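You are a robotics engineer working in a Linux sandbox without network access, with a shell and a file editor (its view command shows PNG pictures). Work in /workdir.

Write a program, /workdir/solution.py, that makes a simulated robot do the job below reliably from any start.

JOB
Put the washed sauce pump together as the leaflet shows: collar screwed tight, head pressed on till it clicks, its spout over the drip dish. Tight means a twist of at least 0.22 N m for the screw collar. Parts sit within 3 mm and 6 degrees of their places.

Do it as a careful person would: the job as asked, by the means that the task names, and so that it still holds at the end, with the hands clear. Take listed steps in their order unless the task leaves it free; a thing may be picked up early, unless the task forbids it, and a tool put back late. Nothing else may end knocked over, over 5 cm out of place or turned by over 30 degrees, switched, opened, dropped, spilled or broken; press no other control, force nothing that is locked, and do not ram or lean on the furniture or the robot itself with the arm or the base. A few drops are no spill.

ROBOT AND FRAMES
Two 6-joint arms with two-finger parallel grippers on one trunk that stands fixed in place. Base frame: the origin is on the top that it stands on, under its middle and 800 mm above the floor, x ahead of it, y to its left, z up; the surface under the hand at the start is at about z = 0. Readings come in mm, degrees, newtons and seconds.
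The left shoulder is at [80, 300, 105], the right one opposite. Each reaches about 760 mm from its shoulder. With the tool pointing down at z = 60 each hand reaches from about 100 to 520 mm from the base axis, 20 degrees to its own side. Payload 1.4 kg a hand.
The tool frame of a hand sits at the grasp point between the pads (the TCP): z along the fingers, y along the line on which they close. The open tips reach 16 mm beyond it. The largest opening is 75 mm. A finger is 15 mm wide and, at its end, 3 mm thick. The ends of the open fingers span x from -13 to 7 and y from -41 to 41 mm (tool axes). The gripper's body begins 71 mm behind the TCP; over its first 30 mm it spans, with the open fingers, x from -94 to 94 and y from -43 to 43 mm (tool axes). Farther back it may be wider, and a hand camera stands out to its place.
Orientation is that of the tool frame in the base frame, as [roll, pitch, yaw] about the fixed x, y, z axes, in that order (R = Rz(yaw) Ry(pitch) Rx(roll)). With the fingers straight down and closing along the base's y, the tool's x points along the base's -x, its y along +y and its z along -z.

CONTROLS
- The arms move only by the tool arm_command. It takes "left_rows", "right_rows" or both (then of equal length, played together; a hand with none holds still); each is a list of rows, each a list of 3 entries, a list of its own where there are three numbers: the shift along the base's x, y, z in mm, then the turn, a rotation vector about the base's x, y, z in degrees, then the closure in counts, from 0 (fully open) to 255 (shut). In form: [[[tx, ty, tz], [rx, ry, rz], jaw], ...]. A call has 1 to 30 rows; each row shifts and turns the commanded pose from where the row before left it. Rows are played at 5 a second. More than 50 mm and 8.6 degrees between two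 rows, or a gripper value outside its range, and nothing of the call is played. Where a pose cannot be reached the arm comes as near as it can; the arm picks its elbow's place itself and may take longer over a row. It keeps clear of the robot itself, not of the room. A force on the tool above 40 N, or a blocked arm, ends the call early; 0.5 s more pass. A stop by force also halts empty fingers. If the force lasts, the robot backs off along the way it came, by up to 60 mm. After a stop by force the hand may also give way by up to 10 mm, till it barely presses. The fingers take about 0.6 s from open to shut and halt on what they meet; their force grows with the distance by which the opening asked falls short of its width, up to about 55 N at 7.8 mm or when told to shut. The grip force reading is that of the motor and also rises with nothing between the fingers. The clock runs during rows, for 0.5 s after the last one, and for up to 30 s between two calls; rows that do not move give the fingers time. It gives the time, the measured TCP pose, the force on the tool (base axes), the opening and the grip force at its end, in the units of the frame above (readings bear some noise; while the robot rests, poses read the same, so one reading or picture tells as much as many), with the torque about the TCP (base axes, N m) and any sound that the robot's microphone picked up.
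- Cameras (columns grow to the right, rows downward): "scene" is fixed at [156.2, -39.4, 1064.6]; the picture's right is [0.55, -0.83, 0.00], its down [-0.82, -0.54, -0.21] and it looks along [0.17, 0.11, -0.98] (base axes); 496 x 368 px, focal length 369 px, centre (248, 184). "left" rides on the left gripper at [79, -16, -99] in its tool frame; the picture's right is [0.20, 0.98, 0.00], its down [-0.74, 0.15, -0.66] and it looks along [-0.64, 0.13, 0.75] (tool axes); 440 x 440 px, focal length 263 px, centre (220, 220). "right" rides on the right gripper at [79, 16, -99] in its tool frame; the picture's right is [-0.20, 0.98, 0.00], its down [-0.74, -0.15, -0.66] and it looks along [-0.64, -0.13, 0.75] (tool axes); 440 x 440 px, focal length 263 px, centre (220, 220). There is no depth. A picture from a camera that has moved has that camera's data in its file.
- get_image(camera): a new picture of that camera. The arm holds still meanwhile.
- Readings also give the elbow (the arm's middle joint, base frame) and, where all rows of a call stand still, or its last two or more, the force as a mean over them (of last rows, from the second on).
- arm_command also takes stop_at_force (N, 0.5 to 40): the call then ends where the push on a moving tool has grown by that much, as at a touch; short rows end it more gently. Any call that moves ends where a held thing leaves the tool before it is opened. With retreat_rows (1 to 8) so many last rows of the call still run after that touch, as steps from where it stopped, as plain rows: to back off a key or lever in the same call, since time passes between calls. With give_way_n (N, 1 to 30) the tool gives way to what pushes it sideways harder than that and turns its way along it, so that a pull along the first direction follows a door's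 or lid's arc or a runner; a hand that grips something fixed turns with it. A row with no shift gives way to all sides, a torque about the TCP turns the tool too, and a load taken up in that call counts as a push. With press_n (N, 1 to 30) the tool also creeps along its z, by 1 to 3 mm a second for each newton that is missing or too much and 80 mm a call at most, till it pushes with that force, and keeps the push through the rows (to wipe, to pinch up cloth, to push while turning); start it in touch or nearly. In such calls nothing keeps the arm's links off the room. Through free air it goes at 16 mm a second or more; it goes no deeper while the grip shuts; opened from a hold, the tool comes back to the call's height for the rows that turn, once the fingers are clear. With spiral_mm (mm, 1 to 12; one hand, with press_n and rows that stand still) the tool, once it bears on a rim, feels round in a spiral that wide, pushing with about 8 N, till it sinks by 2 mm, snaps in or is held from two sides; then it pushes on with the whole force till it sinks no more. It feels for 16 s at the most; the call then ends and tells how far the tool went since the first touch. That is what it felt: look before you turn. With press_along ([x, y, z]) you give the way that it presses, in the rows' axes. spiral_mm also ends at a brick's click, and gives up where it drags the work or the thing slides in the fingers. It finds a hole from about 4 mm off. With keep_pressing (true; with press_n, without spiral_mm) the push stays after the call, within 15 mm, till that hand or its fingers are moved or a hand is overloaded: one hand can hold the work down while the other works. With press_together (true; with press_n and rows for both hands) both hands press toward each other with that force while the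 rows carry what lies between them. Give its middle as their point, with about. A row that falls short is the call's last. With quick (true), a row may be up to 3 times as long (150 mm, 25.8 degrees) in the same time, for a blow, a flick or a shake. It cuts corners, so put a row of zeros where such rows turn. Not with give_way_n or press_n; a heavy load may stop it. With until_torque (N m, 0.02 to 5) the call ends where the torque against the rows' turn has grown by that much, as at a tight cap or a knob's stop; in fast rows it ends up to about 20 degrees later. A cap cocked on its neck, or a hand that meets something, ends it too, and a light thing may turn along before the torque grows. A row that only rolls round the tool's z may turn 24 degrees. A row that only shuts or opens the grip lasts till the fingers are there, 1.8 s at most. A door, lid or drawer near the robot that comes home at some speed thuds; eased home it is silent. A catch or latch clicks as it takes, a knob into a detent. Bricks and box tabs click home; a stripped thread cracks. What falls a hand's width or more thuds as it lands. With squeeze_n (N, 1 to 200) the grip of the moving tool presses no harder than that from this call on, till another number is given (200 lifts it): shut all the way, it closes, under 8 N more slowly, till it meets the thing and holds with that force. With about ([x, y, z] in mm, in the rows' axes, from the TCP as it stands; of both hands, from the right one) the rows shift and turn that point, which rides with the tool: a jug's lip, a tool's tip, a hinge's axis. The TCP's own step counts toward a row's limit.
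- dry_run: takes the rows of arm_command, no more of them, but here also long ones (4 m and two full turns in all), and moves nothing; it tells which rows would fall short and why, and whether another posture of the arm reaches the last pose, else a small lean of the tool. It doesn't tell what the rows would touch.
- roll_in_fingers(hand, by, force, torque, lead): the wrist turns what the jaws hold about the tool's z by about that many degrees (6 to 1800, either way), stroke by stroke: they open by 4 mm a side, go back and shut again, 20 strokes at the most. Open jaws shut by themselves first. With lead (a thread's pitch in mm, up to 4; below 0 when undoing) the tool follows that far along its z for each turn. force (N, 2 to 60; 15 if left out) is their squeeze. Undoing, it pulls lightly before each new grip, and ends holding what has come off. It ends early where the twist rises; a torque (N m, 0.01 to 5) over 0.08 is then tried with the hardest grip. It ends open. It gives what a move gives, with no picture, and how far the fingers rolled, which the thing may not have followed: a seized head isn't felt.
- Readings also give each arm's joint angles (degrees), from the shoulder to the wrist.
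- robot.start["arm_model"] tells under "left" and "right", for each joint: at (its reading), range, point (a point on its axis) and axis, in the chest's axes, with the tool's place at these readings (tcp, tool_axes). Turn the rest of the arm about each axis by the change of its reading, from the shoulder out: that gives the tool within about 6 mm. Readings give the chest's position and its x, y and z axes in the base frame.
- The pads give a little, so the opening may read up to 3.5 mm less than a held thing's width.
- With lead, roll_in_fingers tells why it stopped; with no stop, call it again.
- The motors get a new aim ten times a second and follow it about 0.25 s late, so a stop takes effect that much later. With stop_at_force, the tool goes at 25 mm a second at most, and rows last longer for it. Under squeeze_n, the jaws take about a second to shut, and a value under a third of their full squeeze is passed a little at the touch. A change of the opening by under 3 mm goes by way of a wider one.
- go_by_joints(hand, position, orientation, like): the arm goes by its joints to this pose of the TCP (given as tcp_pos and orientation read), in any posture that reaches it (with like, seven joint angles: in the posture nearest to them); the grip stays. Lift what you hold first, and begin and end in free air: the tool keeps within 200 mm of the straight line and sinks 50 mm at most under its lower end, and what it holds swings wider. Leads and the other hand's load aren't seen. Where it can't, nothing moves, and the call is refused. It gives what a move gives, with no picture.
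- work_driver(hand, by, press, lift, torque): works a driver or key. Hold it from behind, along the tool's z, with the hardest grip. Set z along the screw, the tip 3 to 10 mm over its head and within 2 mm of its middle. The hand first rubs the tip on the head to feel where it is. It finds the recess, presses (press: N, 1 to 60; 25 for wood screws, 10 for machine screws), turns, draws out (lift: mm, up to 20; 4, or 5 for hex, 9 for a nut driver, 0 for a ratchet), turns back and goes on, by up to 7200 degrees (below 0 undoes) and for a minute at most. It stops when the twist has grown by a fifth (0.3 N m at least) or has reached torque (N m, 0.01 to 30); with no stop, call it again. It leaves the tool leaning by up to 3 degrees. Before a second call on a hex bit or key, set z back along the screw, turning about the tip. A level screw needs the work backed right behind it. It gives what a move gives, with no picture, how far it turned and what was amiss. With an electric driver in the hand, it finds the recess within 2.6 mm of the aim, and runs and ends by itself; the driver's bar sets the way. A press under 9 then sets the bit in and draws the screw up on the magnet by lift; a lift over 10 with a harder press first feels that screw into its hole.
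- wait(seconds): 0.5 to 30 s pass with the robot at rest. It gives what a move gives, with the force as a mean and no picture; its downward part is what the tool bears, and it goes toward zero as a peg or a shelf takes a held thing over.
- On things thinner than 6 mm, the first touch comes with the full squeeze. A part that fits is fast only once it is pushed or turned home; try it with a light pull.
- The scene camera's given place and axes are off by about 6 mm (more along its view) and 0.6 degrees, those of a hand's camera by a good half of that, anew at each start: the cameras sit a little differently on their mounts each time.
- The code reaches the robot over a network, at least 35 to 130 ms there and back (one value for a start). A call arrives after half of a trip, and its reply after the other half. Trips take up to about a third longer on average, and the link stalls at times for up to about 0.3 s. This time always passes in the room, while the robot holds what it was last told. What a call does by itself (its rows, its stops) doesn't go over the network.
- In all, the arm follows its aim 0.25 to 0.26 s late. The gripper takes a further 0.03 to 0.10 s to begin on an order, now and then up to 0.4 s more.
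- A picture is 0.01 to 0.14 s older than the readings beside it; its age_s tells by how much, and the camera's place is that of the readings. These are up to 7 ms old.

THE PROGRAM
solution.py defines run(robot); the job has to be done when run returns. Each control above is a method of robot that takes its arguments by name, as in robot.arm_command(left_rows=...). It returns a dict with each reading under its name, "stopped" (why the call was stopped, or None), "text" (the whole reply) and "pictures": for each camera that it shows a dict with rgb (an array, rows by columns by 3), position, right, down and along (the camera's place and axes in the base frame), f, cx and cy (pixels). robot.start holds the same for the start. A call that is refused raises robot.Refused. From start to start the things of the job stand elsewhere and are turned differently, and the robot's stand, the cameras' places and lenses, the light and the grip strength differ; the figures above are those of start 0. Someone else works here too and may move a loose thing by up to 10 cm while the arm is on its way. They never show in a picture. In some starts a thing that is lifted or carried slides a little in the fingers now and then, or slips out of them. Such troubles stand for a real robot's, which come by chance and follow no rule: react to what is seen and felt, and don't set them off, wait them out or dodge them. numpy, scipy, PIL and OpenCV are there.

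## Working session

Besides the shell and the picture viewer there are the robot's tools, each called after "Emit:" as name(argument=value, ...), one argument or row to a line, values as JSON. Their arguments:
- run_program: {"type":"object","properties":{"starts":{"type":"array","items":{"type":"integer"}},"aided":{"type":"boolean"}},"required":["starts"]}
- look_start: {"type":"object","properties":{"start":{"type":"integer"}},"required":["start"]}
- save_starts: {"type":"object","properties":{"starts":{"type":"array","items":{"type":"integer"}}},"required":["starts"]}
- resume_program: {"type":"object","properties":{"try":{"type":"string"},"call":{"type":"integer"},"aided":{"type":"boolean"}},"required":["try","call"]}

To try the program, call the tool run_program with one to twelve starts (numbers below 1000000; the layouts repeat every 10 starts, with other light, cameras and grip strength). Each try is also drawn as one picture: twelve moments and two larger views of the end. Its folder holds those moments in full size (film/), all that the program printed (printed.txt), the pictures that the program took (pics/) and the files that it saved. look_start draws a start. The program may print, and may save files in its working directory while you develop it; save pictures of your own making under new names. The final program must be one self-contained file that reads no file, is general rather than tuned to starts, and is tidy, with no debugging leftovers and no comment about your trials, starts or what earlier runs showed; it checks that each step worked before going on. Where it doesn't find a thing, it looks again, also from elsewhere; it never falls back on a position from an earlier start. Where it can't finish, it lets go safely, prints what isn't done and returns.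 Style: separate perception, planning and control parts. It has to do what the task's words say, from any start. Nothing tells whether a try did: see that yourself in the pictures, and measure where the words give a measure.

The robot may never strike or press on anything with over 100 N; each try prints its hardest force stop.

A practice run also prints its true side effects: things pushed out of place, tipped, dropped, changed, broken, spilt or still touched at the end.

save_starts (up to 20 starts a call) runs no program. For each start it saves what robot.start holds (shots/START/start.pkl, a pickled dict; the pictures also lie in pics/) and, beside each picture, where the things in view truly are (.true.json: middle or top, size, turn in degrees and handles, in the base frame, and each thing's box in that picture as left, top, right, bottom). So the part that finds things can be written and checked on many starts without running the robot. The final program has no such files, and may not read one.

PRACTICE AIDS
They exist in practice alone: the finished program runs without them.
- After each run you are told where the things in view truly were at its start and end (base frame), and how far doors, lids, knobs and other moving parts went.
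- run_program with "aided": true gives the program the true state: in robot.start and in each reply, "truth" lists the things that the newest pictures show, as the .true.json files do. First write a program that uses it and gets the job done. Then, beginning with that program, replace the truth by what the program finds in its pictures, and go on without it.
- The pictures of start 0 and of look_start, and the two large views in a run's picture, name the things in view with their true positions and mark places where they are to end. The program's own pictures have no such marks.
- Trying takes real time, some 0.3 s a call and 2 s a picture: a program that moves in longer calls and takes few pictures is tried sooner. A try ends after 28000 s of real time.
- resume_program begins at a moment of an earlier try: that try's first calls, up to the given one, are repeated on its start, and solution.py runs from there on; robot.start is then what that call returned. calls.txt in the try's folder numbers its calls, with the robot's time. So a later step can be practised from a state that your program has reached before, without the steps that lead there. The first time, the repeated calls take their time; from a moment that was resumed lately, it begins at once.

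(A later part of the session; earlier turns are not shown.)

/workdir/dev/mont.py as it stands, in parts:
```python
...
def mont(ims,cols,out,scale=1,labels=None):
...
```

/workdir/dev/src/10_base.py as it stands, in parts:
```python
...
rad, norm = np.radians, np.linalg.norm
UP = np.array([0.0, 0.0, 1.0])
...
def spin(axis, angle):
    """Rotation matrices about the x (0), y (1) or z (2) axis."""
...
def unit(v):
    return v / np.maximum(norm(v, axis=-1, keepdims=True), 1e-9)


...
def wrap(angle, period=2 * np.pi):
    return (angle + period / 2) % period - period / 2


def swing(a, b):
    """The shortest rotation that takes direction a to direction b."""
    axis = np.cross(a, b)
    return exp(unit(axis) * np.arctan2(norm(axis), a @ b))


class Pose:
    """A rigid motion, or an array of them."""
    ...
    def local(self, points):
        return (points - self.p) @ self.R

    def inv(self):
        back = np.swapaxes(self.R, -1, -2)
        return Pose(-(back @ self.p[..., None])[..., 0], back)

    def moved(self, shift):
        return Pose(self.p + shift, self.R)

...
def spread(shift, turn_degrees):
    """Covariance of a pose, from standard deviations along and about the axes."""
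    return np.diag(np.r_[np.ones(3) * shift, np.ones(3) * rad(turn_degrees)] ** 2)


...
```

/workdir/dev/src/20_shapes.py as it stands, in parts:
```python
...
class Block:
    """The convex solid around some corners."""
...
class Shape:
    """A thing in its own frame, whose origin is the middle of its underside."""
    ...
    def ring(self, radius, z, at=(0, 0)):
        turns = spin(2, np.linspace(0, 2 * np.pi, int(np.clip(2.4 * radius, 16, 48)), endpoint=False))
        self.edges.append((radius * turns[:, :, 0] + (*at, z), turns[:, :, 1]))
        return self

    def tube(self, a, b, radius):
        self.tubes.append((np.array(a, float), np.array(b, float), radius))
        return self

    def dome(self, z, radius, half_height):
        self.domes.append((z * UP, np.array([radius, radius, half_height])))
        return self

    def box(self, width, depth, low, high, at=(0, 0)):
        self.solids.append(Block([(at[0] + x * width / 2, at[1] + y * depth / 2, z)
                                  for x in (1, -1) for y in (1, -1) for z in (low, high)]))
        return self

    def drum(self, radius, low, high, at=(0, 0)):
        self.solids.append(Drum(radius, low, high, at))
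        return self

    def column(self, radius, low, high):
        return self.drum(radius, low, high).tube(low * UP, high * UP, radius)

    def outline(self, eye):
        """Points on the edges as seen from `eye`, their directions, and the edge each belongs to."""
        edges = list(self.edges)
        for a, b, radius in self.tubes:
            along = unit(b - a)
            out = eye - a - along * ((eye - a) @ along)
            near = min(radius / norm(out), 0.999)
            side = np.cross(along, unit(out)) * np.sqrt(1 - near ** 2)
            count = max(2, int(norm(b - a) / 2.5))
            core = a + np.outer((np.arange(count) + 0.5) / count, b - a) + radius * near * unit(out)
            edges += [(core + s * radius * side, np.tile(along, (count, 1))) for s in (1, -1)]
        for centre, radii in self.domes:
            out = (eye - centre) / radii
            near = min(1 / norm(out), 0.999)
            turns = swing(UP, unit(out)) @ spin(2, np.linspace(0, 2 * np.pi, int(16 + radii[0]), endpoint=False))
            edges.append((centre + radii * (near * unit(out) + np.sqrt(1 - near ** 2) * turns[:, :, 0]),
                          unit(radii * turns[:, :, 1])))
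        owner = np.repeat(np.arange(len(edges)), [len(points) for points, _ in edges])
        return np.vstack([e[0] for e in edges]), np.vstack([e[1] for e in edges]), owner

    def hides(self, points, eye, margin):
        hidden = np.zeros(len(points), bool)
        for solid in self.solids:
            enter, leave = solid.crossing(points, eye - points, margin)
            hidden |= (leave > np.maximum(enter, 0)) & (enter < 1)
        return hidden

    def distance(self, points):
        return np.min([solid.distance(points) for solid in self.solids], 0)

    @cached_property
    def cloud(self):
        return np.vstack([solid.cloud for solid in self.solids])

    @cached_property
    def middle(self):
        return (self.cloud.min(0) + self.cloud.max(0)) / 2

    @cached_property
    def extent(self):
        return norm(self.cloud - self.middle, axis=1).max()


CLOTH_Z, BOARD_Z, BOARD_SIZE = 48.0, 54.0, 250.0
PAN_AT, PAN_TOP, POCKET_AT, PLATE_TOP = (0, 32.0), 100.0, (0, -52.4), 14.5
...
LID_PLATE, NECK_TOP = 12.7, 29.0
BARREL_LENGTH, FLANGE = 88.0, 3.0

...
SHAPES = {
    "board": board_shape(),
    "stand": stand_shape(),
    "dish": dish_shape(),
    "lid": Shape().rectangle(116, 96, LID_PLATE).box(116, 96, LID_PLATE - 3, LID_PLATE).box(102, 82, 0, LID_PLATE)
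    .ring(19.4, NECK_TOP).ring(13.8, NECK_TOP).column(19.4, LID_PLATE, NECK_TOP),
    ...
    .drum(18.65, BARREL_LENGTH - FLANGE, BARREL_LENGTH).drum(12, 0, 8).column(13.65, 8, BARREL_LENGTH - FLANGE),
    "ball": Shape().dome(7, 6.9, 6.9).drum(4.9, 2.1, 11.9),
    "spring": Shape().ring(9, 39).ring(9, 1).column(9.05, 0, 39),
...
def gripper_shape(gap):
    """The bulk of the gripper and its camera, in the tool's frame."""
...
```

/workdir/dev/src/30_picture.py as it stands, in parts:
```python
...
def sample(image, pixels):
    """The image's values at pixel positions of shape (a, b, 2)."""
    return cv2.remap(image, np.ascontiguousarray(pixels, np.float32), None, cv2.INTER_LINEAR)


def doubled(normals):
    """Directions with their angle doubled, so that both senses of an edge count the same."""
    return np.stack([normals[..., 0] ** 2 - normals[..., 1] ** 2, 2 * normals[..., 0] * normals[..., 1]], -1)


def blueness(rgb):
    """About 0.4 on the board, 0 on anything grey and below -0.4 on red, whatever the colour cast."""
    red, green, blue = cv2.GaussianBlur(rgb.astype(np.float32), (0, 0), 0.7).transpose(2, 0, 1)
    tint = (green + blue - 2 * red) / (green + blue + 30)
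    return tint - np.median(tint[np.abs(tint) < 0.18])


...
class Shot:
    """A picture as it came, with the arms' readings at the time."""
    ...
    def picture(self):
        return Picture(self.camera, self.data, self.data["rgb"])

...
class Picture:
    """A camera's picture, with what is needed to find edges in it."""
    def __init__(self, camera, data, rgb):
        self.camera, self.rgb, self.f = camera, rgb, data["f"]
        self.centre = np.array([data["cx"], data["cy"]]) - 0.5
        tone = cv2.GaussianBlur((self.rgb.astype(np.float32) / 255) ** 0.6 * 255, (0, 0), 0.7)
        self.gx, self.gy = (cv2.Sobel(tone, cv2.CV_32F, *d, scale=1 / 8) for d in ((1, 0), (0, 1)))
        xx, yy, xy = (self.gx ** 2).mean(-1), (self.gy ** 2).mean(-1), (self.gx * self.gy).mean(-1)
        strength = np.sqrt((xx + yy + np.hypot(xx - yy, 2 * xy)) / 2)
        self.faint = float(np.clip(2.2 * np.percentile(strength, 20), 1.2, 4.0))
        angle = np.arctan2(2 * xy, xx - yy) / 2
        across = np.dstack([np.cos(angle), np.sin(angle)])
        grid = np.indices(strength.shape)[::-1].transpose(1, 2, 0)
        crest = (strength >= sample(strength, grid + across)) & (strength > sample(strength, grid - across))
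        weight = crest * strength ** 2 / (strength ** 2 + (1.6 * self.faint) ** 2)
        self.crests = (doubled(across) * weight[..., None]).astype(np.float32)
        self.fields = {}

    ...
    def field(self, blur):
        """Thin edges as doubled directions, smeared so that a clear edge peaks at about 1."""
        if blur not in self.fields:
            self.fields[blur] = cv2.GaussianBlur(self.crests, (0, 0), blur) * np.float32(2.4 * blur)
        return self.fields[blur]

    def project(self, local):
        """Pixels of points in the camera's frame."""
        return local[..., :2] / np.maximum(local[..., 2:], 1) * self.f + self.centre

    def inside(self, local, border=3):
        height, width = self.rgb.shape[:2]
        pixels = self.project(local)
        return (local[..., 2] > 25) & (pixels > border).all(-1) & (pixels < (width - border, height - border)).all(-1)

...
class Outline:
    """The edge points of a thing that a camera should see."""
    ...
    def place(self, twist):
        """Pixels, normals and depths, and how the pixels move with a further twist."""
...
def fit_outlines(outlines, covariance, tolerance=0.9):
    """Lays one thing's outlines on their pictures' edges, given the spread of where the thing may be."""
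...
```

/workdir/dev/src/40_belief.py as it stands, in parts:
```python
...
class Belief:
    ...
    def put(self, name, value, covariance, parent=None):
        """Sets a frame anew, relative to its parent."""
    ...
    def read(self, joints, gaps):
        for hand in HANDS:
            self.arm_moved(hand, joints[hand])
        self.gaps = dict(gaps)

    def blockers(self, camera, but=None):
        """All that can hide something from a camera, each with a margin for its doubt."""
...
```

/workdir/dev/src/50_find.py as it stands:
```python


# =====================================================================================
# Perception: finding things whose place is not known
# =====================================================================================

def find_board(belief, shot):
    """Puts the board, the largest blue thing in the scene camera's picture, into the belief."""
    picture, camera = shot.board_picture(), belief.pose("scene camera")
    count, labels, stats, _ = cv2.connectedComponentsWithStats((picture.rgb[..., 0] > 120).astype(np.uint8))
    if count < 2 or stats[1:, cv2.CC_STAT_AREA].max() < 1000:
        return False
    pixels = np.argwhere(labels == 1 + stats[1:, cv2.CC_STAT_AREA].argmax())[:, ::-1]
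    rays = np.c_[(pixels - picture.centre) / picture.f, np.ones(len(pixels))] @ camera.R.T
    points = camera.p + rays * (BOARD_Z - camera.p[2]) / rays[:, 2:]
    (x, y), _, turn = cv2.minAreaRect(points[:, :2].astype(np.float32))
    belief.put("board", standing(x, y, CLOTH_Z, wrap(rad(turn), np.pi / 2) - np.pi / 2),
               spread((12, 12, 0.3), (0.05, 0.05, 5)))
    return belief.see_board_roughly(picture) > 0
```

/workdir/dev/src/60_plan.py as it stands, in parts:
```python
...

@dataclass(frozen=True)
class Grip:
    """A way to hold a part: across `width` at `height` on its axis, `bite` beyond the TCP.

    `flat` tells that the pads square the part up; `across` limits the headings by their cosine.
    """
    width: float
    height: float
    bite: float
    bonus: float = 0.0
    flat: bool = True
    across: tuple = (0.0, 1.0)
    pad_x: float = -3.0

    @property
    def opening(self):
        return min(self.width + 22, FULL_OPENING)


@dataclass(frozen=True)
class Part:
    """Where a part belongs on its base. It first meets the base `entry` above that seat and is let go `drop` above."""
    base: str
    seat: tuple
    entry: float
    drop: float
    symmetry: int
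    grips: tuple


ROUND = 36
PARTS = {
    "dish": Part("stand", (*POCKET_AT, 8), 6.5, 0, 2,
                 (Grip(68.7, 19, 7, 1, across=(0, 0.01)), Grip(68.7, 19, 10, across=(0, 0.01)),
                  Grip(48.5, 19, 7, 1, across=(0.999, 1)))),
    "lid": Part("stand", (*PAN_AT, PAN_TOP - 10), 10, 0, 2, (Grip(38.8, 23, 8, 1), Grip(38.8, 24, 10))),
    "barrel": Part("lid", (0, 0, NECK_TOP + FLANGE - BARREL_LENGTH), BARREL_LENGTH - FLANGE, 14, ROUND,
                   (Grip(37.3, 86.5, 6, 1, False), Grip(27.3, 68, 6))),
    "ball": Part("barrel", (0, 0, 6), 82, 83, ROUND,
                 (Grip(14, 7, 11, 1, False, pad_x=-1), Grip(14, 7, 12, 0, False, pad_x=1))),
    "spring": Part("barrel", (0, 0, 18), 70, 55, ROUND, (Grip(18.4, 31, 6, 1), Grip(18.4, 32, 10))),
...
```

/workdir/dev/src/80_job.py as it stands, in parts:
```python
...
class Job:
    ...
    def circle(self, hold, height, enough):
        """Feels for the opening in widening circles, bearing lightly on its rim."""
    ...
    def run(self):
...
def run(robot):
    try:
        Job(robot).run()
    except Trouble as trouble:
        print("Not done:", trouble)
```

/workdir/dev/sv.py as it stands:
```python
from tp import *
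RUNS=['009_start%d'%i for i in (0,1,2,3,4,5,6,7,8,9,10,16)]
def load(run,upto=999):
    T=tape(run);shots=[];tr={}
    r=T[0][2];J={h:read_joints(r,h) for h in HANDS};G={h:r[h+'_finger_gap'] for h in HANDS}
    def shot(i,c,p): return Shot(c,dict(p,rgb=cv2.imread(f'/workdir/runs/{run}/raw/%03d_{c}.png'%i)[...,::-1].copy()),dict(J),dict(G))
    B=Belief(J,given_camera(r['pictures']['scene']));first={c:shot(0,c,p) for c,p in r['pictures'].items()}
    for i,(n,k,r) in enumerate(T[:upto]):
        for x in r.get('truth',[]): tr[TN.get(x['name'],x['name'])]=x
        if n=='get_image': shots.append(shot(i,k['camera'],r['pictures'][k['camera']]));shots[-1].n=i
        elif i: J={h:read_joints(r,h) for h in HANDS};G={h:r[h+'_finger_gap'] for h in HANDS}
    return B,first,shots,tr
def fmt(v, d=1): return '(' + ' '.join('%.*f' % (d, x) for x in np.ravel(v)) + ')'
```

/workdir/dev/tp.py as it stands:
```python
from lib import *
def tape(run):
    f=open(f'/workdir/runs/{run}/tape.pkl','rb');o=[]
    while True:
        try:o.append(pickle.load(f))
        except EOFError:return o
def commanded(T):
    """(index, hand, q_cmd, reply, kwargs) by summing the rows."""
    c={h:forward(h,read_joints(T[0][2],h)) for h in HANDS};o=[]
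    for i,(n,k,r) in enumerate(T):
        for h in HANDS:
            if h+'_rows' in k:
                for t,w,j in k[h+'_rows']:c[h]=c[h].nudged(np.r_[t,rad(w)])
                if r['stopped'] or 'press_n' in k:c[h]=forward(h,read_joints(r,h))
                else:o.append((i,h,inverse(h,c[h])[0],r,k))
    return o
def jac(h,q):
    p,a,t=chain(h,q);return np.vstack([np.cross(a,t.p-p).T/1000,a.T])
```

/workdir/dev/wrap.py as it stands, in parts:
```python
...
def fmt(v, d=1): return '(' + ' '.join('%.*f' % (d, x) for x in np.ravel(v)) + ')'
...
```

```bash
cd /workdir/dev; cat > crops.py <<'E'
from sv import *
def ref(run):
    c,p=pickle.load(open('/workdir/dev/ref_%s.pkl'%run[4:],'rb'));return {i:Pose(*v) for i,v in c.items()},{n:Pose(*v) for n,v in p.items()}
def crop(pic,cam,shape,pose,size=200,dots=True,half=None):
    c=cam.local(pose(shape.middle));r=(half or shape.extent*1.15+4)*pic.f/c[2];p=pic.project(c);k=size/2/r
    M=np.array([[k,0,size/2-k*p[0]],[0,k,size/2-k*p[1]]]);im=cv2.warpAffine((255*(pic.rgb[...,::-1]/255)**.8).astype(np.uint8),M,(size,size),flags=cv2.INTER_CUBIC)
    o=Outline(pic,cam,shape,pose,[])
    if dots and len(o):
        for q in o.place(np.zeros(6))[0]: cv2.circle(im,tuple(int(v) for v in (q*k+M[:,2])*16),14,(0,255,0),-1,cv2.LINE_AA,4)
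    return im
def near_views(run,n,count):
    B,first,shots,tr=load(run);cams,poses=ref(run);o=[]
    for i,s in enumerate(shots):
        B.read(s.joints,s.gaps);cam=cams[i];c=poses[n](SHAPES[n].middle);pic=s.picture()
        if s.camera=='scene' or not pic.inside(cam.local(c),15): continue
        tool=cam@B.value[s.camera+' camera'].inv()
        if gripper_shape(75).hides(tool.local(c[None]),tool.local(cam.p),6)[0] or SHAPES['stand'].hides(poses['stand'].local(c[None]),poses['stand'].local(cam.p),3)[0] and n!='stand': continue
        o.append((norm(cam.p-c),pic,cam,poses[n]))
    return [v[1:] for v in sorted(o,key=lambda v:v[0])[:count]]
if __name__=='__main__':
    n=sys.argv[1];ims=[];k=int(sys.argv[2]);size=int(sys.argv[3])
    for r in sys.argv[4:]:
        for pic,cam,pose in near_views('009_start'+r,n,k): ims.append(crop(pic,cam,SHAPES[n],pose,size))
    mont(ims,1500//size,'v/a.png')
E
python3 crops.py head 3 300 0 2 4 5 7
```

```text
(no output)
```

View /workdir/dev/v/a.png

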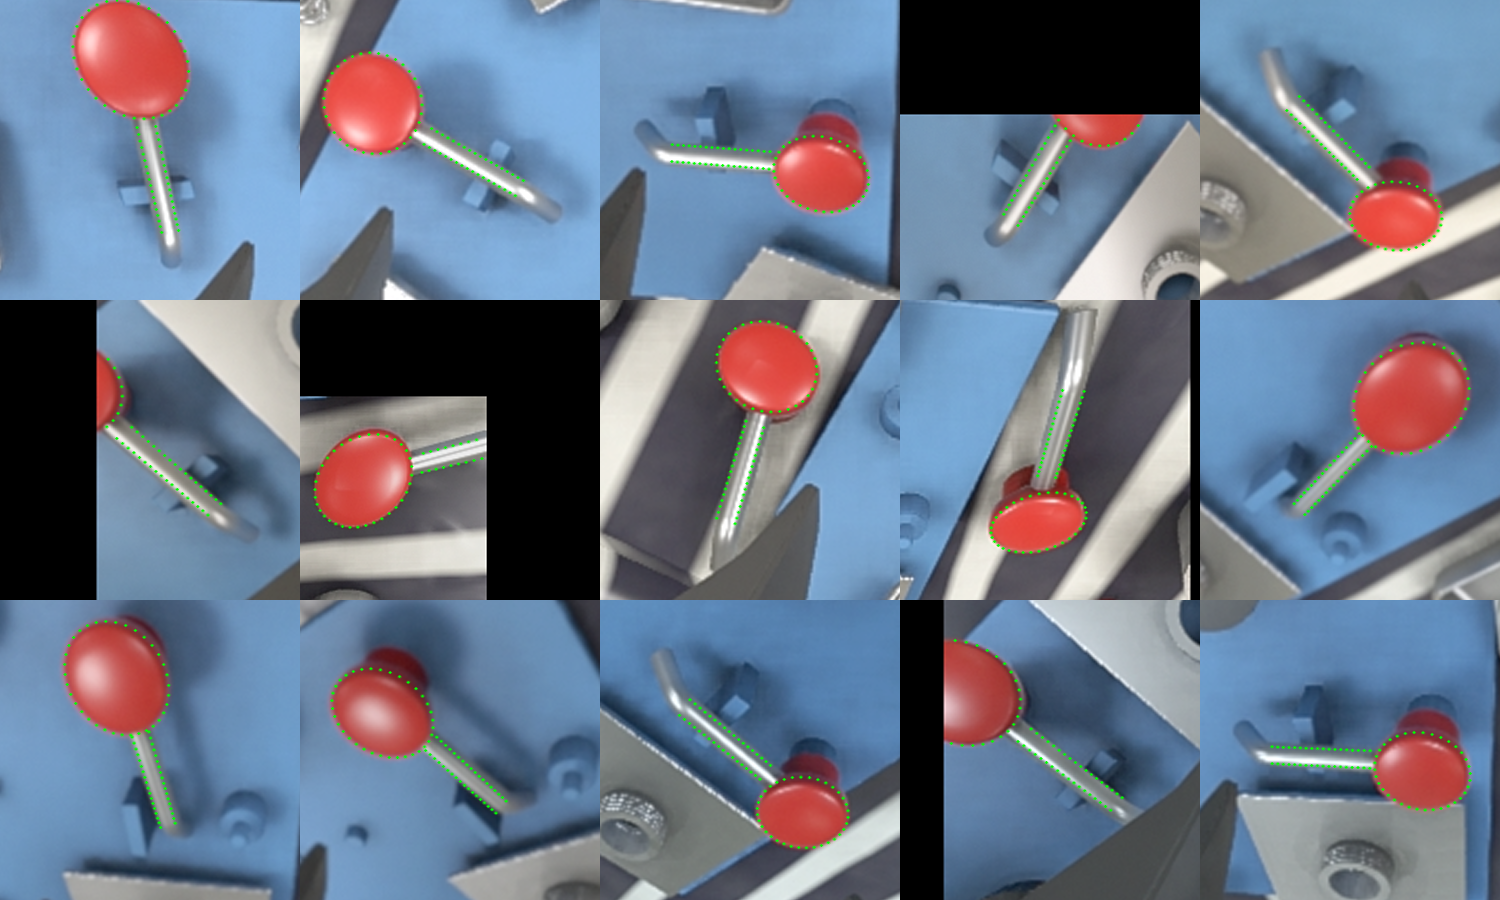

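```bash
cd /workdir/dev; cat > tune2.py <<'E'
from crops import *
from scipy.optimize import minimize
import __main__
def boost(k):
    def pic(s):
        rgb=s.data['rgb'].astype(np.float32);g=rgb.mean(-1,keepdims=True)
        p=Picture(s.camera,s.data,np.clip(g+k*(rgb-g),0,400));p.rgb=s.data['rgb'];return p
    Shot.picture=pic
def score(views,shape,ret=False):
    tot=0;n=0;sup=0
    for vs in views:
        os_=[Outline(p,c,shape,po,[]) for p,c,po in vs];os_=[o for o in os_ if len(o)>8]
        m=fit_outlines(os_,spread(1.0,1.5))
        for o in os_:
            px,nn,_,_=o.place(m.twist);tot+=(sample(o.picture.field(.9),px[None])[0]*doubled(nn)).sum();n+=len(o)
        sup+=m.support/len(views)
    return (tot/n,sup) if ret else tot/n
def head(rs=5,zs=20,yb=-68,ye=-83,ze=4,rh=13,r=19.6,h=6.5,zd=27):
    return Shape().dome(zd,r,h).drum(17,24.5,29.5).column(rh,0,22).ring(rh,0).tube((0,-20,zs),(0,yb+2,zs),rs).tube((0,yb-1,zs-1),(0,ye,ze),rs)
if __name__=='__main__':
  for k in (1,2,3):
    boost(k);print('boost',k)
    for n,cands in (('head',{rs:head(rs) for rs in (3.6,4.2,4.8,5.4)}),('ball',{r:Shape().dome(7,r,r) for r in (6,6.5,7,7.5)}),('spring',{r:Shape().ring(r,39).ring(r,1).column(r,0,39) for r in (8,8.5,9,9.5)}),('piston',{0:SHAPES['piston']}),('dish',{0:SHAPES['dish']}),('collar',{0:SHAPES['collar']}),('lid',{0:SHAPES['lid']})):
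        views=[near_views(r,n,5) for r in RUNS[:10]]
        print(' ',n,{a:fmt(score(views,s,True),2) for a,s in cands.items()})
E
time python3 tune2.py
```

```text
boost 1
  head {3.6: '(0.52 0.59)', 4.2: '(0.52 0.58)', 4.8: '(0.51 0.61)', 5.4: '(0.46 0.54)'}
  ball {6: '(0.39 0.49)', 6.5: '(0.46 0.65)', 7: '(0.46 0.66)', 7.5: '(0.39 0.56)'}
  spring {8: '(0.43 0.56)', 8.5: '(0.50 0.60)', 9: '(0.55 0.68)', 9.5: '(0.53 0.70)'}
  piston {0: '(0.53 0.71)'}
  dish {0: '(0.73 0.77)'}
  collar {0: '(0.72 0.90)'}
  lid {0: '(0.71 0.85)'}
boost 2
  head {3.6: '(0.56 0.62)', 4.2: '(0.58 0.64)', 4.8: '(0.58 0.68)', 5.4: '(0.52 0.59)'}
  ball {6: '(0.46 0.55)', 6.5: '(0.51 0.70)', 7: '(0.48 0.68)', 7.5: '(0.38 0.48)'}
  spring {8: '(0.45 0.58)', 8.5: '(0.53 0.62)', 9: '(0.59 0.72)', 9.5: '(0.58 0.74)'}
  piston {0: '(0.53 0.71)'}
  dish {0: '(0.73 0.77)'}
  collar {0: '(0.74 0.90)'}
  lid {0: '(0.71 0.86)'}
boost 3
  head {3.6: '(0.57 0.62)', 4.2: '(0.59 0.65)', 4.8: '(0.62 0.72)', 5.4: '(0.57 0.66)'}
  ball {6: '(0.55 0.62)', 6.5: '(0.62 0.78)', 7: '(0.59 0.78)', 7.5: '(0.48 0.58)'}
  spring {8: '(0.46 0.57)', 8.5: '(0.53 0.61)', 9: '(0.60 0.71)', 9.5: '(0.61 0.77)'}
  piston {0: '(0.53 0.71)'}
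  dish {0: '(0.73 0.77)'}
  collar {0: '(0.73 0.89)'}
  lid {0: '(0.70 0.86)'}
real	2m13.160s
user	2m9.850s
sys	0m1.470s
```

```bash
cd /workdir/dev; python3 - <<'E'
from crops import *
ims=[]
for n in ('ball','spring','dish','piston'):
    for r in RUNS[:10]:
        for pic,cam,pose in near_views(r,n,2): ims.append(crop(pic,cam,SHAPES[n],pose,150))
mont(ims,10,'v/a.png')
E
```

```text
(no output)
```

View /workdir/dev/v/a.png

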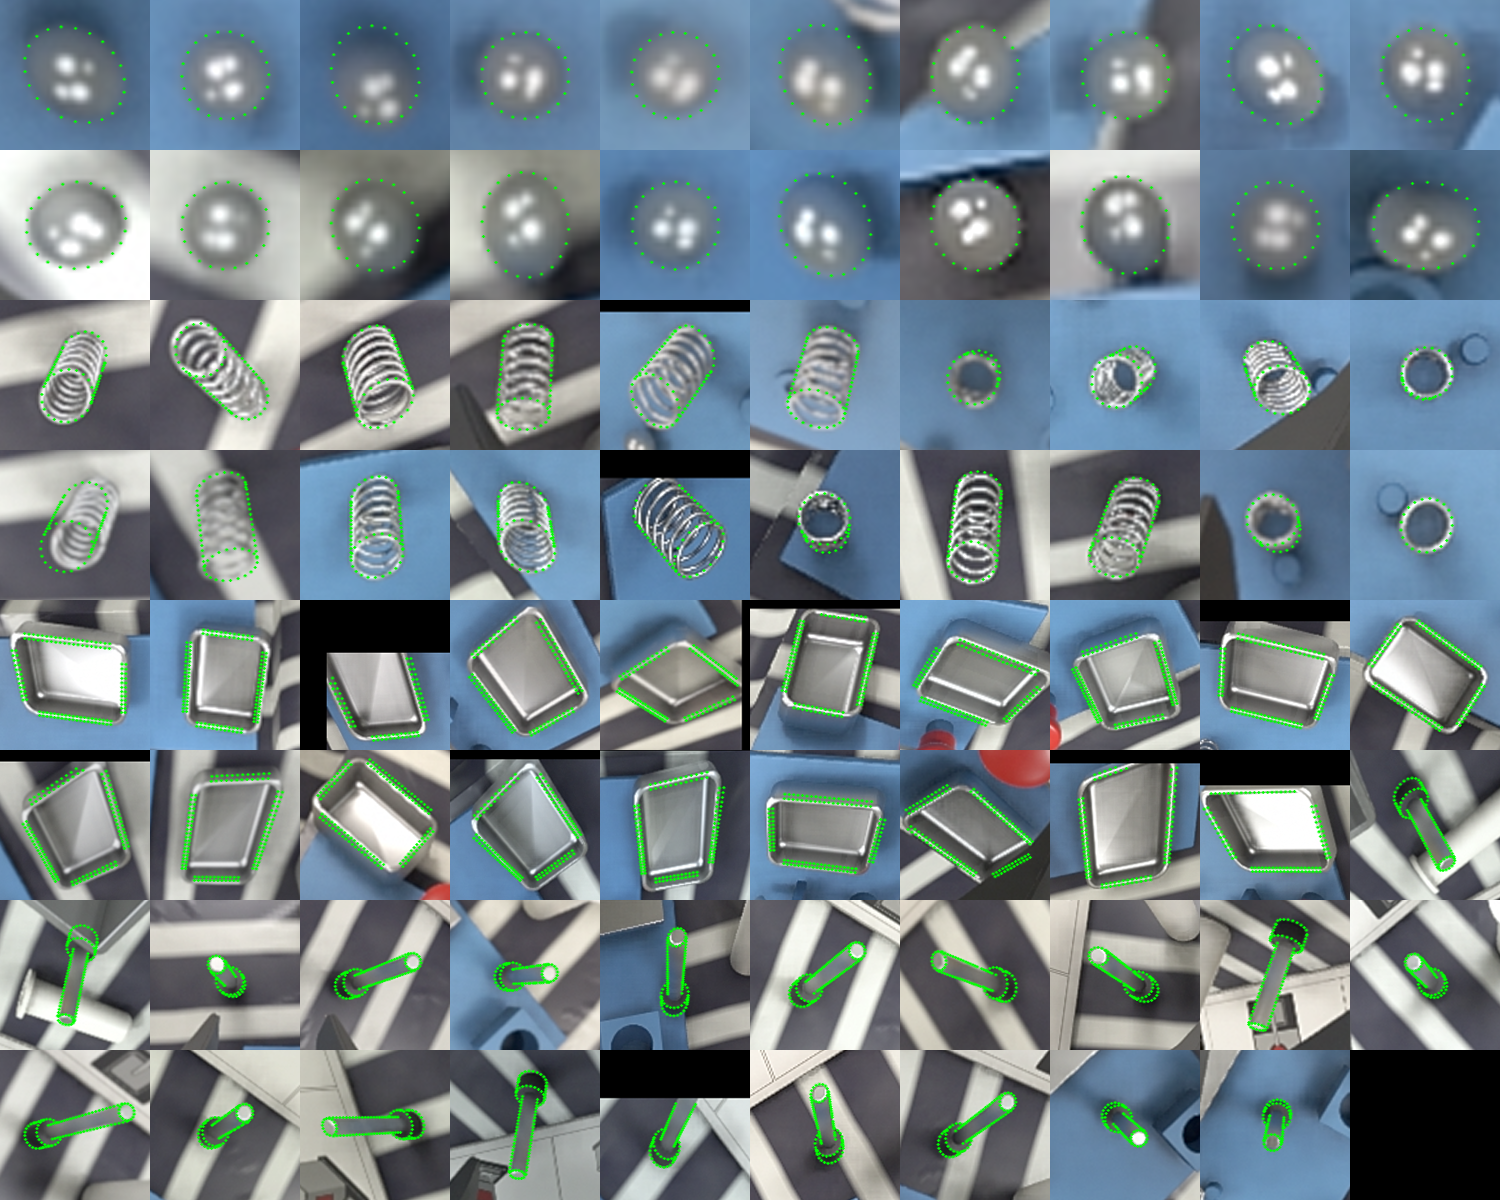

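```bash
cd /workdir/dev; python3 - <<'E'
import re
p='src/20_shapes.py';s=open(p).read()
a=s.index('    "ball": Shape().dome');b=s.index('LYING =')
s=s[:a]+'''    "ball": Shape().dome(7, 6.75, 6.75).drum(4.9, 2.1, 11.9),
    "spring": Shape().ring(9.3, 39).ring(9.3, 1).column(9.3, 0, 39),
    "piston": Shape().ring(4.7, 74.5).column(5, 13, 74.5).column(9.5, 0, 13).ring(9.5, 13).ring(9.5, 0),
    "collar": Shape().ring(26.15, 19.6).ring(5.7, 19.6).ring(26.15, 0).column(26.15, 0, 19.6),
    "head": Shape().dome(27, 19.6, 6.5).drum(17, 24.5, 29.5).column(HUB, 0, 21).ring(HUB, 0)
    .pipe((0, -14, 20), (0, -66, 20), 4.8).pipe((0, -71, 18), (0, -82.5, 4.5), 4.8),
}

'''+s[b:]
s=s.replace('''    def outline(self, eye):''','''    def pipe(self, a, b, radius):
        across = 0.65 * radius * np.array([(1, 1, 0), (1, -1, 0), (-1, 1, 0), (-1, -1, 0)])
        across = across @ swing(UP, unit(np.subtract(b, a))).T
        self.solids.append(Block(np.vstack([a + across, b + across])))
        return self.tube(a, b, radius)

    def outline(self, eye):''')
s=s.replace("BARREL_LENGTH, FLANGE = 88.0, 3.0","BARREL_LENGTH, FLANGE, HUB = 88.0, 3.0, 13.0")
open(p,'w').write(s)
p='src/30_picture.py';s=open(p).read()
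s=s.replace('''        tone = cv2.GaussianBlur((self.rgb.astype(np.float32) / 255) ** 0.6 * 255, (0, 0), 0.7)
''','''        self.grey = rgb.astype(np.float32).mean(-1)
        vivid = np.clip(3 * rgb.astype(np.float32) - 2 * self.grey[..., None], 0, 400)
        tone = cv2.GaussianBlur((vivid / 255) ** 0.6 * 255, (0, 0), 0.7)
''')
open(p,'w').write(s)
E
cat > t.py <<'E'
from tune2 import *
views=[near_views(r,'head',7) for r in RUNS[:10]]
def head(rs=4.8,zs=20,yb=-66,y2=-71,z2=18,ye=-82.5,ze=4.5,rh=13,zb=0,r=19.6,h=6.5,zd=27):
    return Shape().dome(zd,r,h).drum(17,24.5,29.5).column(rh,zb,21).ring(rh,zb).pipe((0,-14,zs),(0,yb,zs),rs).pipe((0,y2,z2),(0,ye,ze),rs)
import inspect
P={k:v.default for k,v in inspect.signature(head).parameters.items()}
for rep in range(2):
  for k in ('rh','zb','zs','z2','ze','h','r','rs'):
    d=.3 if k in('r','rs') else 1 if k!='rh' else .6;sc={P[k]+j*d:score(views,head(**{**P,k:P[k]+j*d})) for j in (-2,-1,0,1,2)};P[k]=max(sc,key=sc.get)
  print(P,score(views,head(**P),True))
ims=[crop(p,c,head(**P),po,300) for vs in views[::2] for p,c,po in vs[1:4]];mont(ims,5,'v/a.png')
E
time python3 t.py
```

```text
{'rs': 4.8, 'zs': 19, 'yb': -66, 'y2': -71, 'z2': 17, 'ye': -82.5, 'ze': 5.5, 'rh': 11.8, 'zb': 2, 'r': 19.6, 'h': 8.5, 'zd': 27} (np.float64(0.6201005743282703), np.float64(0.7173313918608786))
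{'rs': 4.8, 'zs': 19, 'yb': -66, 'y2': -71, 'z2': 16, 'ye': -82.5, 'ze': 5.5, 'rh': 12.4, 'zb': 2, 'r': 19.6, 'h': 7.5, 'zd': 27} (np.float64(0.6285463228611623), np.float64(0.7335831379811244))
real	0m26.701s
user	0m25.975s
sys	0m0.642s
```

View /workdir/dev/v/a.png

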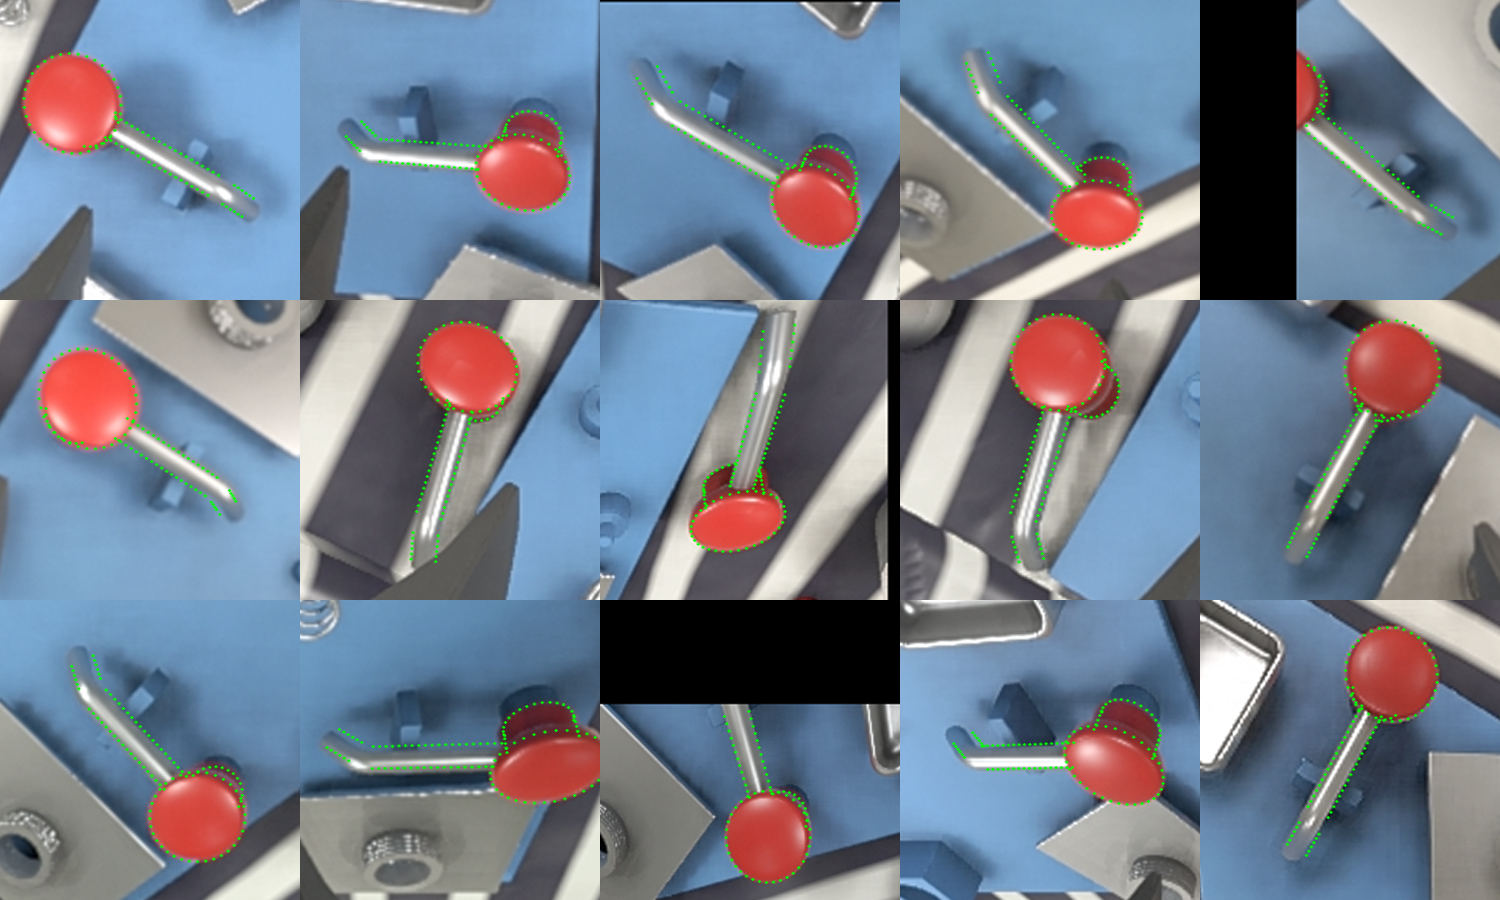

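```bash
cd /workdir/dev; python3 - <<'E'
p='src/20_shapes.py';s=open(p).read()
s=s.replace('''.dome(27, 19.6, 6.5).drum(17, 24.5, 29.5).column(HUB, 0, 21).ring(HUB, 0)
    .pipe((0, -14, 20), (0, -66, 20), 4.8).pipe((0, -71, 18), (0, -82.5, 4.5), 4.8),''','''.dome(27, 19.6, 7).drum(17, 24.5, 29.5).column(12.4, 1, 21).ring(12.4, 1)
    .pipe((0, -14, 19.3), (0, -66, 19.3), 4.8).pipe((0, -71, 16.5), (0, -82.5, 5), 4.8),''')
s=s.replace("BARREL_LENGTH, FLANGE, HUB = 88.0, 3.0, 13.0","BARREL_LENGTH, FLANGE = 88.0, 3.0")
s=s.replace('''    return shape.drum(6, 6, 12, (35, -25)).drum(7, 6, 9, (90, -25)).drum(5, 6, 18, (-98, -22)) \\
        .box(8, 22, 6, 20, (-60, -22))''','''    shape.drum(6, 6, 12, (35, -25)).drum(7, 6, 9, (90, -25)).box(8, 22, 6, 20, (-60, -22))
    return shape.drum(11, 6, 15, HEAD_PEG[:2]).drum(4, 15, 24, HEAD_PEG[:2])''')
s=s.replace("CLOTH_Z, BOARD_Z, BOARD_SIZE = 48.0, 54.0, 250.0","CLOTH_Z, BOARD_Z, BOARD_SIZE, HEAD_PEG = 48.0, 54.0, 250.0, (-98, -22, 16)")
open(p,'w').write(s)

p='src/30_picture.py';s=open(p).read()
s=s.replace('''    @cached_property
    def blue(self):
        return blueness(self.rgb)
''','''    @cached_property
    def looks(self):
        """How much each pixel has of some looks that tell the things apart, from 0 to 1."""
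        blue, light = blueness(self.rgb), self.grey / np.percentile(self.grey, 95)
        plain = np.clip(2 - np.abs(blue) / 0.13, 0, 1)
        glint = cv2.morphologyEx(light, cv2.MORPH_TOPHAT, np.ones((5, 5), np.uint8))
        looks = {"plain": plain, "red": np.clip(-blue / 0.25 - 1, 0, 1),
                 "dark": plain * np.clip(3 - light / 0.2, 0, 1), "white": plain * np.clip(light / 0.2 - 2, 0, 1),
                 "glinting": np.clip(cv2.GaussianBlur(glint * plain, (0, 0), 1.8) / 0.07, 0, 1)}
        return {name: image.astype(np.float32) for name, image in looks.items()}
''')
open(p,'w').write(s)

p='src/50_find.py';s=open(p).read()
s+='''

@dataclass(frozen=True)
class Sought:
    """How a thing is searched for: the look of some points on it, the grid's step, and its turns about z."""
    look: str
    marks: np.ndarray
    step: float
    turns: np.ndarray = (0.0,)


def marks_on(radius, *heights):
    return np.vstack([radius * spin(2, rad(np.arange(0, 360, 60)))[:, :, 0] + z * UP for z in heights])


def turns(step, whole):
    return rad(np.arange(0, whole, step))


SOUGHT = {
    "stand": Sought("red", np.array([(x, -14.5, z) for x in (-30, 0, 30) for z in (47, 75)]), 6, turns(7.5, 360)),
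    "lid": Sought("plain", marks_on(40, LID_PLATE + 0.5), 5, turns(7.5, 180)),
    "head": Sought("red", marks_on(10, 31), 4, turns(15, 360)),
    "dish": Sought("plain", marks_on(18, 19), 4, turns(10, 180)),
    "collar": Sought("dark", marks_on(17, 20.5), 3),
    "barrel": Sought("white", marks_on(14.2, 30, 60, 88.5), 3),
    "spring": Sought("glinting", marks_on(9.8, 12, 25, 38), 2.5),
    "piston": Sought("dark", marks_on(8, 13.6), 2.5),
    "ball": Sought("glinting", marks_on(1, 7), 2),
}


class View:
    """A picture from a known camera pose, in which the robot and the things already found are masked."""

    def __init__(self, picture, belief, but=None):
        self.picture, self.camera = picture, belief.pose(picture.camera + " camera")
        self.blockers = belief.blockers(picture.camera, but)
        free = np.ones(picture.grey.shape, np.float32)
        for shape, pose, _ in self.blockers:
            for solid in shape.solids[shape is SHAPES["board"]:][:1 if shape is SHAPES["board"] else None]:
                local = self.camera.local(pose(solid.cloud))
                if (local[:, 2] > 5).sum() > 2:
                    corners = picture.project(local[local[:, 2] > 5]).round().astype(np.int32)
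                    cv2.fillConvexPoly(free, cv2.convexHull(corners), 0)
        self.free = cv2.erode(free, np.ones((7, 7), np.uint8))
        self.layers = {}

    def layer(self, blur):
        if blur not in self.layers:
            edges = cv2.GaussianBlur(self.picture.crests * self.free[..., None], (0, 0), blur) * np.float32(2.4 * blur)
            self.layers[blur] = np.dstack([edges / np.maximum(norm(edges, axis=-1, keepdims=True), 1), self.free])
        return self.layers[blur]

    def worth(self, points):
        """How well the view shows what lies about the points."""
        local = self.camera.local(points)
        shown = sample(self.free, self.picture.project(local)[None])[0] * (local[:, 2] > 40)
        return shown.mean() * min(1.0, (self.picture.f / norm(local, axis=1).mean()) ** 1.5)

    def evidence(self, name, pose, shifts):
        """For each shift of the thing: the share of its edges in view, that of them that shows, and the same
        for its marks."""
        shape, sought, picture = SHAPES[name], SOUGHT[name], self.picture
        eye, shifts = pose.local(self.camera.p), (shifts @ self.camera.R).astype(np.float32)
        points, tangents, _ = shape.outline(eye)
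        chosen = np.flatnonzero(~shape.hides(points, eye, -0.4))
        chosen = chosen[np.linspace(0, len(chosen) - 1, 48).astype(int)]
        local = self.camera.local(pose(points[chosen]))
        normals = doubled(picture.normals(local, tangents[chosen] @ pose.R.T @ self.camera.R)).astype(np.float32)
        blur = 1.5 if sought.step * picture.f < 3 * local[:, 2].mean() else 2.5
        values = sample(self.layer(blur), picture.project(local[:, None].astype(np.float32) + shifts))
        marks = sought.marks if name == "ball" else sought.marks[~shape.hides(sought.marks, eye, -0.4)]
        if len(marks):
            pixels = picture.project(self.camera.local(pose(marks))[:, None] + shifts)
            shown = sample(self.free, pixels)
            marked = shown.mean(0), (shown * sample(picture.looks[sought.look], pixels)).mean(0)
        else:
            marked = np.zeros((2, len(shifts)))
        return np.array([values[..., 2].mean(0), np.einsum("nkc,nc->k", values[..., :2], normals) / 48, *marked])


def resting_height(board, points, reach):
    """About how high a thing rests whose underside reaches so far around each point."""
    beyond = np.abs(board.local(points)[..., :2]).max(-1) - BOARD_SIZE / 2
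    return np.interp(beyond, (0, reach), (BOARD_Z, CLOTH_Z))


def rate(views, name, pose, shifts):
    """How much the views speak for the thing being at `pose`, moved by each of the shifts."""
    around = pose(SHAPES[name].middle) + shifts[::max(1, len(shifts) // 16)]
    worths = np.array([view.worth(around) for view in views])
    total = np.zeros((4, len(shifts)))
    for i in np.argsort(-worths)[:7]:
        if worths[i] > 0.02:
            nearness = min(1.0, (views[i].picture.f / norm(views[i].camera.p - pose.p)) ** 1.5)
            total += nearness * views[i].evidence(name, pose, shifts)
    return total[1] / (total[0] + 0.5) + 0.4 * total[3] / (total[2] + 0.3)


def propose(views, board, name, attitudes, tiles, count):
    """The likeliest poses of the thing on a grid over the tiles, as (rating, pose)."""
    step, found = SOUGHT[name].step, []
    ticks = np.arange(-TILE / 2, TILE / 2, step)
    grid = np.stack(np.meshgrid(ticks, ticks, [0.0]), -1).reshape(-1, 3)
    for tile in tiles:
        spots = tile + grid
        spots[:, 2] = resting_height(board, spots, 0.6 * np.ptp(SHAPES[name].cloud[:, 0]) / 2)
        for attitude in attitudes:
            ratings = rate(views, name, attitude.moved(spots.mean(0)), spots - spots.mean(0))
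            found.append((ratings.max(), attitude.moved(spots[ratings.argmax()])))
    chosen = []
    for rating, pose in sorted(found, key=lambda entry: -entry[0]):
        if len(chosen) < count and all(norm(pose.p - other.p) > 2 * step or norm(pose.R - other.R) > 0.5
                                       for _, other in chosen):
            chosen.append((rating, pose))
    return chosen


TILE = 60.0
'''
open(p,'w').write(s)
E
cat > t_find.py <<'E'
from crops import *
for run in RUNS[int(sys.argv[1])::2][:int(sys.argv[2])]:
    B,first,shots,tr=load(run);cams,poses=ref(run);B.put('board',poses['board'],spread(1,1));pics=[s.picture() for s in shots]
    tiles=[poses['board'].p+(x,y,0) for x in np.arange(-110,200,60) for y in np.arange(-310,240,60)];print(run[4:])
    for n in SOUGHT:
        t0=time.time();views=[]
        for i,s in enumerate(shots):
            B.read(s.joints,s.gaps);B.value[s.camera+' camera']=B.pose(B.parent[s.camera+' camera']).inv()@cams[i];views.append(View(pics[i],B))
        att=[Pose(R=spin(2,a)) for a in SOUGHT[n].turns]
        c=propose(views,poses['board'],n,att,[t for t in tiles if n!='stand' or t[1]<poses['board'].p[1]-150],8)
        d=[norm((p.p-poses[n].p)[:2])<8 and abs(wrap(p.yaw-poses[n].yaw,np.pi if n in('lid','dish') else 2*np.pi))<.2+9*(len(att)==1) for _,p in c]
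        far=[r for r,p in c if norm((p.p-poses[n].p)[:2])>20]
        print('   %s rank %s %.2f other %.2f far %.2f %.0fs'%(n[:4],d.index(True) if any(d) else '-',c[d.index(True)][0] if any(d) else 0,max([r for (r,p),e in zip(c,d) if not e]),far[0] if far else 0,time.time()-t0),end='')
        B.put(n,poses[n],spread(1,1))
    print(flush=True)
E
(python3 t_ref.py 0;python3 t_find.py 0 2) > /tmp/a0 2>&1 & (python3 t_ref.py 1;python3 t_find.py 1 2) > /tmp/a1 2>&1; wait; cat /tmp/a0 /tmp/a1
```

```text
start0 boa 15/15 0.84 sta 7/7 0.85 dis 9/11 0.85 lid 17/17 0.83 bar 0/11 0.00 bal 9/10 0.87 spr 6/9 0.70 pis 8/9 0.69 col 12/12 0.80 hea 10/10 0.77
start2 boa 18/18 0.86 sta 12/12 0.88 dis 7/8 0.67 lid 16/16 0.89 bar 9/10 0.82 bal 11/14 0.81 spr 14/14 0.85 pis 11/13 0.70 col 12/12 0.89 hea 11/11 0.73
start4 boa 17/17 0.85 sta 16/16 0.89 dis 11/11 0.84 lid 15/15 0.87 bar 8/9 0.85 bal 6/10 0.81 spr 14/14 0.87 pis 12/14 0.74 col 14/14 0.93 hea 9/10 0.74
start6 boa 16/17 0.87 sta 11/11 0.85 dis 6/8 0.74 lid 16/16 0.85 bar 11/11 0.87 bal 5/9 0.72 spr 9/9 0.84 pis 12/13 0.74 col 12/12 0.94 hea 10/12 0.80
start8 boa 17/18 0.90 sta 9/12 0.64 dis 12/12 0.84 lid 15/16 0.87 bar 9/10 0.85 bal 4/7 0.78 spr 7/7 0.79 pis 11/14 0.73 col 11/11 0.90 hea 12/12 0.82
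start10 boa 15/15 0.88 sta 4/4 0.88 dis 4/10 0.75 lid 16/16 0.83 bar 0/10 0.00 bal 7/10 0.90 spr 8/8 0.70 pis 8/8 0.73 col 9/9 0.79 hea 11/11 0.78
start0
   stan rank 0 0.88 other 0.51 far 0.51 4s   lid rank 0 0.94 other 0.76 far 0.67 8s   head rank 0 0.90 other 0.64 far 0.56 12s   dish rank 0 1.22 other 0.82 far 0.82 7s   coll rank 0 0.91 other 0.45 far 0.45 1s   barr rank - 0.00 other 0.38 far 0.38 1s   spri rank 0 0.90 other 0.38 far 0.38 1s   pist rank 0 0.80 other 0.51 far 0.51 1s   ball rank 0 1.07 other 0.48 far 0.48 1s
start2
   stan rank 0 0.90 other 0.53 far 0.53 4s   lid rank 0 1.05 other 0.77 far 0.65 8s   head rank 0 0.85 other 0.71 far 0.00 12s   dish rank 0 1.13 other 0.77 far 0.76 7s   coll rank 0 0.94 other 0.50 far 0.50 1s   barr rank 0 0.89 other 0.41 far 0.39 1s   spri rank 0 0.90 other 0.39 far 0.39 1s   pist rank 0 0.82 other 0.54 far 0.54 1s   ball rank 0 0.93 other 0.53 far 0.53 1s
start1 boa 15/16 0.84 sta 8/8 0.79 dis 9/12 0.78 lid 16/16 0.81 bar 9/9 0.86 bal 12/14 0.81 spr 5/6 0.72 pis 6/10 0.72 col 11/11 0.85 hea 7/8 0.75
start3 boa 15/15 0.88 sta 13/13 0.86 dis 5/9 0.69 lid 16/16 0.83 bar 13/13 0.90 bal 4/9 0.76 spr 10/10 0.85 pis 9/11 0.77 col 13/13 0.92 hea 9/10 0.78
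start5 boa 17/18 0.84 sta 6/7 0.87 dis 9/12 0.80 lid 16/16 0.81 bar 7/7 0.81 bal 7/7 0.89 spr 9/12 0.67 pis 9/14 0.69 col 11/11 0.85 hea 9/14 0.74
start7 boa 18/19 0.84 sta 9/10 0.71 dis 4/9 0.65 lid 18/18 0.87 bar 15/15 0.88 bal 12/13 0.79 spr 8/8 0.80 pis 13/14 0.75 col 11/11 0.91 hea 14/14 0.74
start9 boa 16/17 0.86 sta 10/11 0.87 dis 10/10 0.84 lid 14/15 0.87 bar 9/9 0.87 bal 7/8 0.78 spr 9/10 0.88 pis 13/14 0.81 col 9/9 0.86 hea 10/10 0.75
start16 boa 16/17 0.89 sta 11/11 0.84 dis 8/9 0.78 lid 14/14 0.85 bar 10/11 0.84 bal 4/9 0.72 spr 9/9 0.82 pis 13/13 0.77 col 11/11 0.97 hea 8/10 0.80
start1
   stan rank 0 0.81 other 0.46 far 0.46 4s   lid rank 0 1.03 other 0.77 far 0.00 8s   head rank 0 0.81 other 0.71 far 0.61 12s   dish rank 0 1.16 other 0.81 far 0.81 7s   coll rank 0 0.96 other 0.50 far 0.43 1s   barr rank 0 0.95 other 0.37 far 0.37 1s   spri rank 0 0.89 other 0.37 far 0.37 1s   pist rank 0 0.78 other 0.48 far 0.48 1s   ball rank 0 0.96 other 0.52 far 0.52 1s
start3
   stan rank 0 0.93 other 0.48 far 0.48 4s   lid rank 0 0.93 other 0.77 far 0.00 8s   head rank 0 0.83 other 0.69 far 0.59 13s   dish rank 0 1.21 other 0.85 far 0.77 8s   coll rank 0 1.07 other 0.50 far 0.50 1s   barr rank 0 0.99 other 0.42 far 0.42 1s   spri rank 0 1.04 other 0.34 far 0.34 1s   pist rank 0 0.89 other 0.53 far 0.53 1s   ball rank 0 0.74 other 0.54 far 0.54 1s
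```

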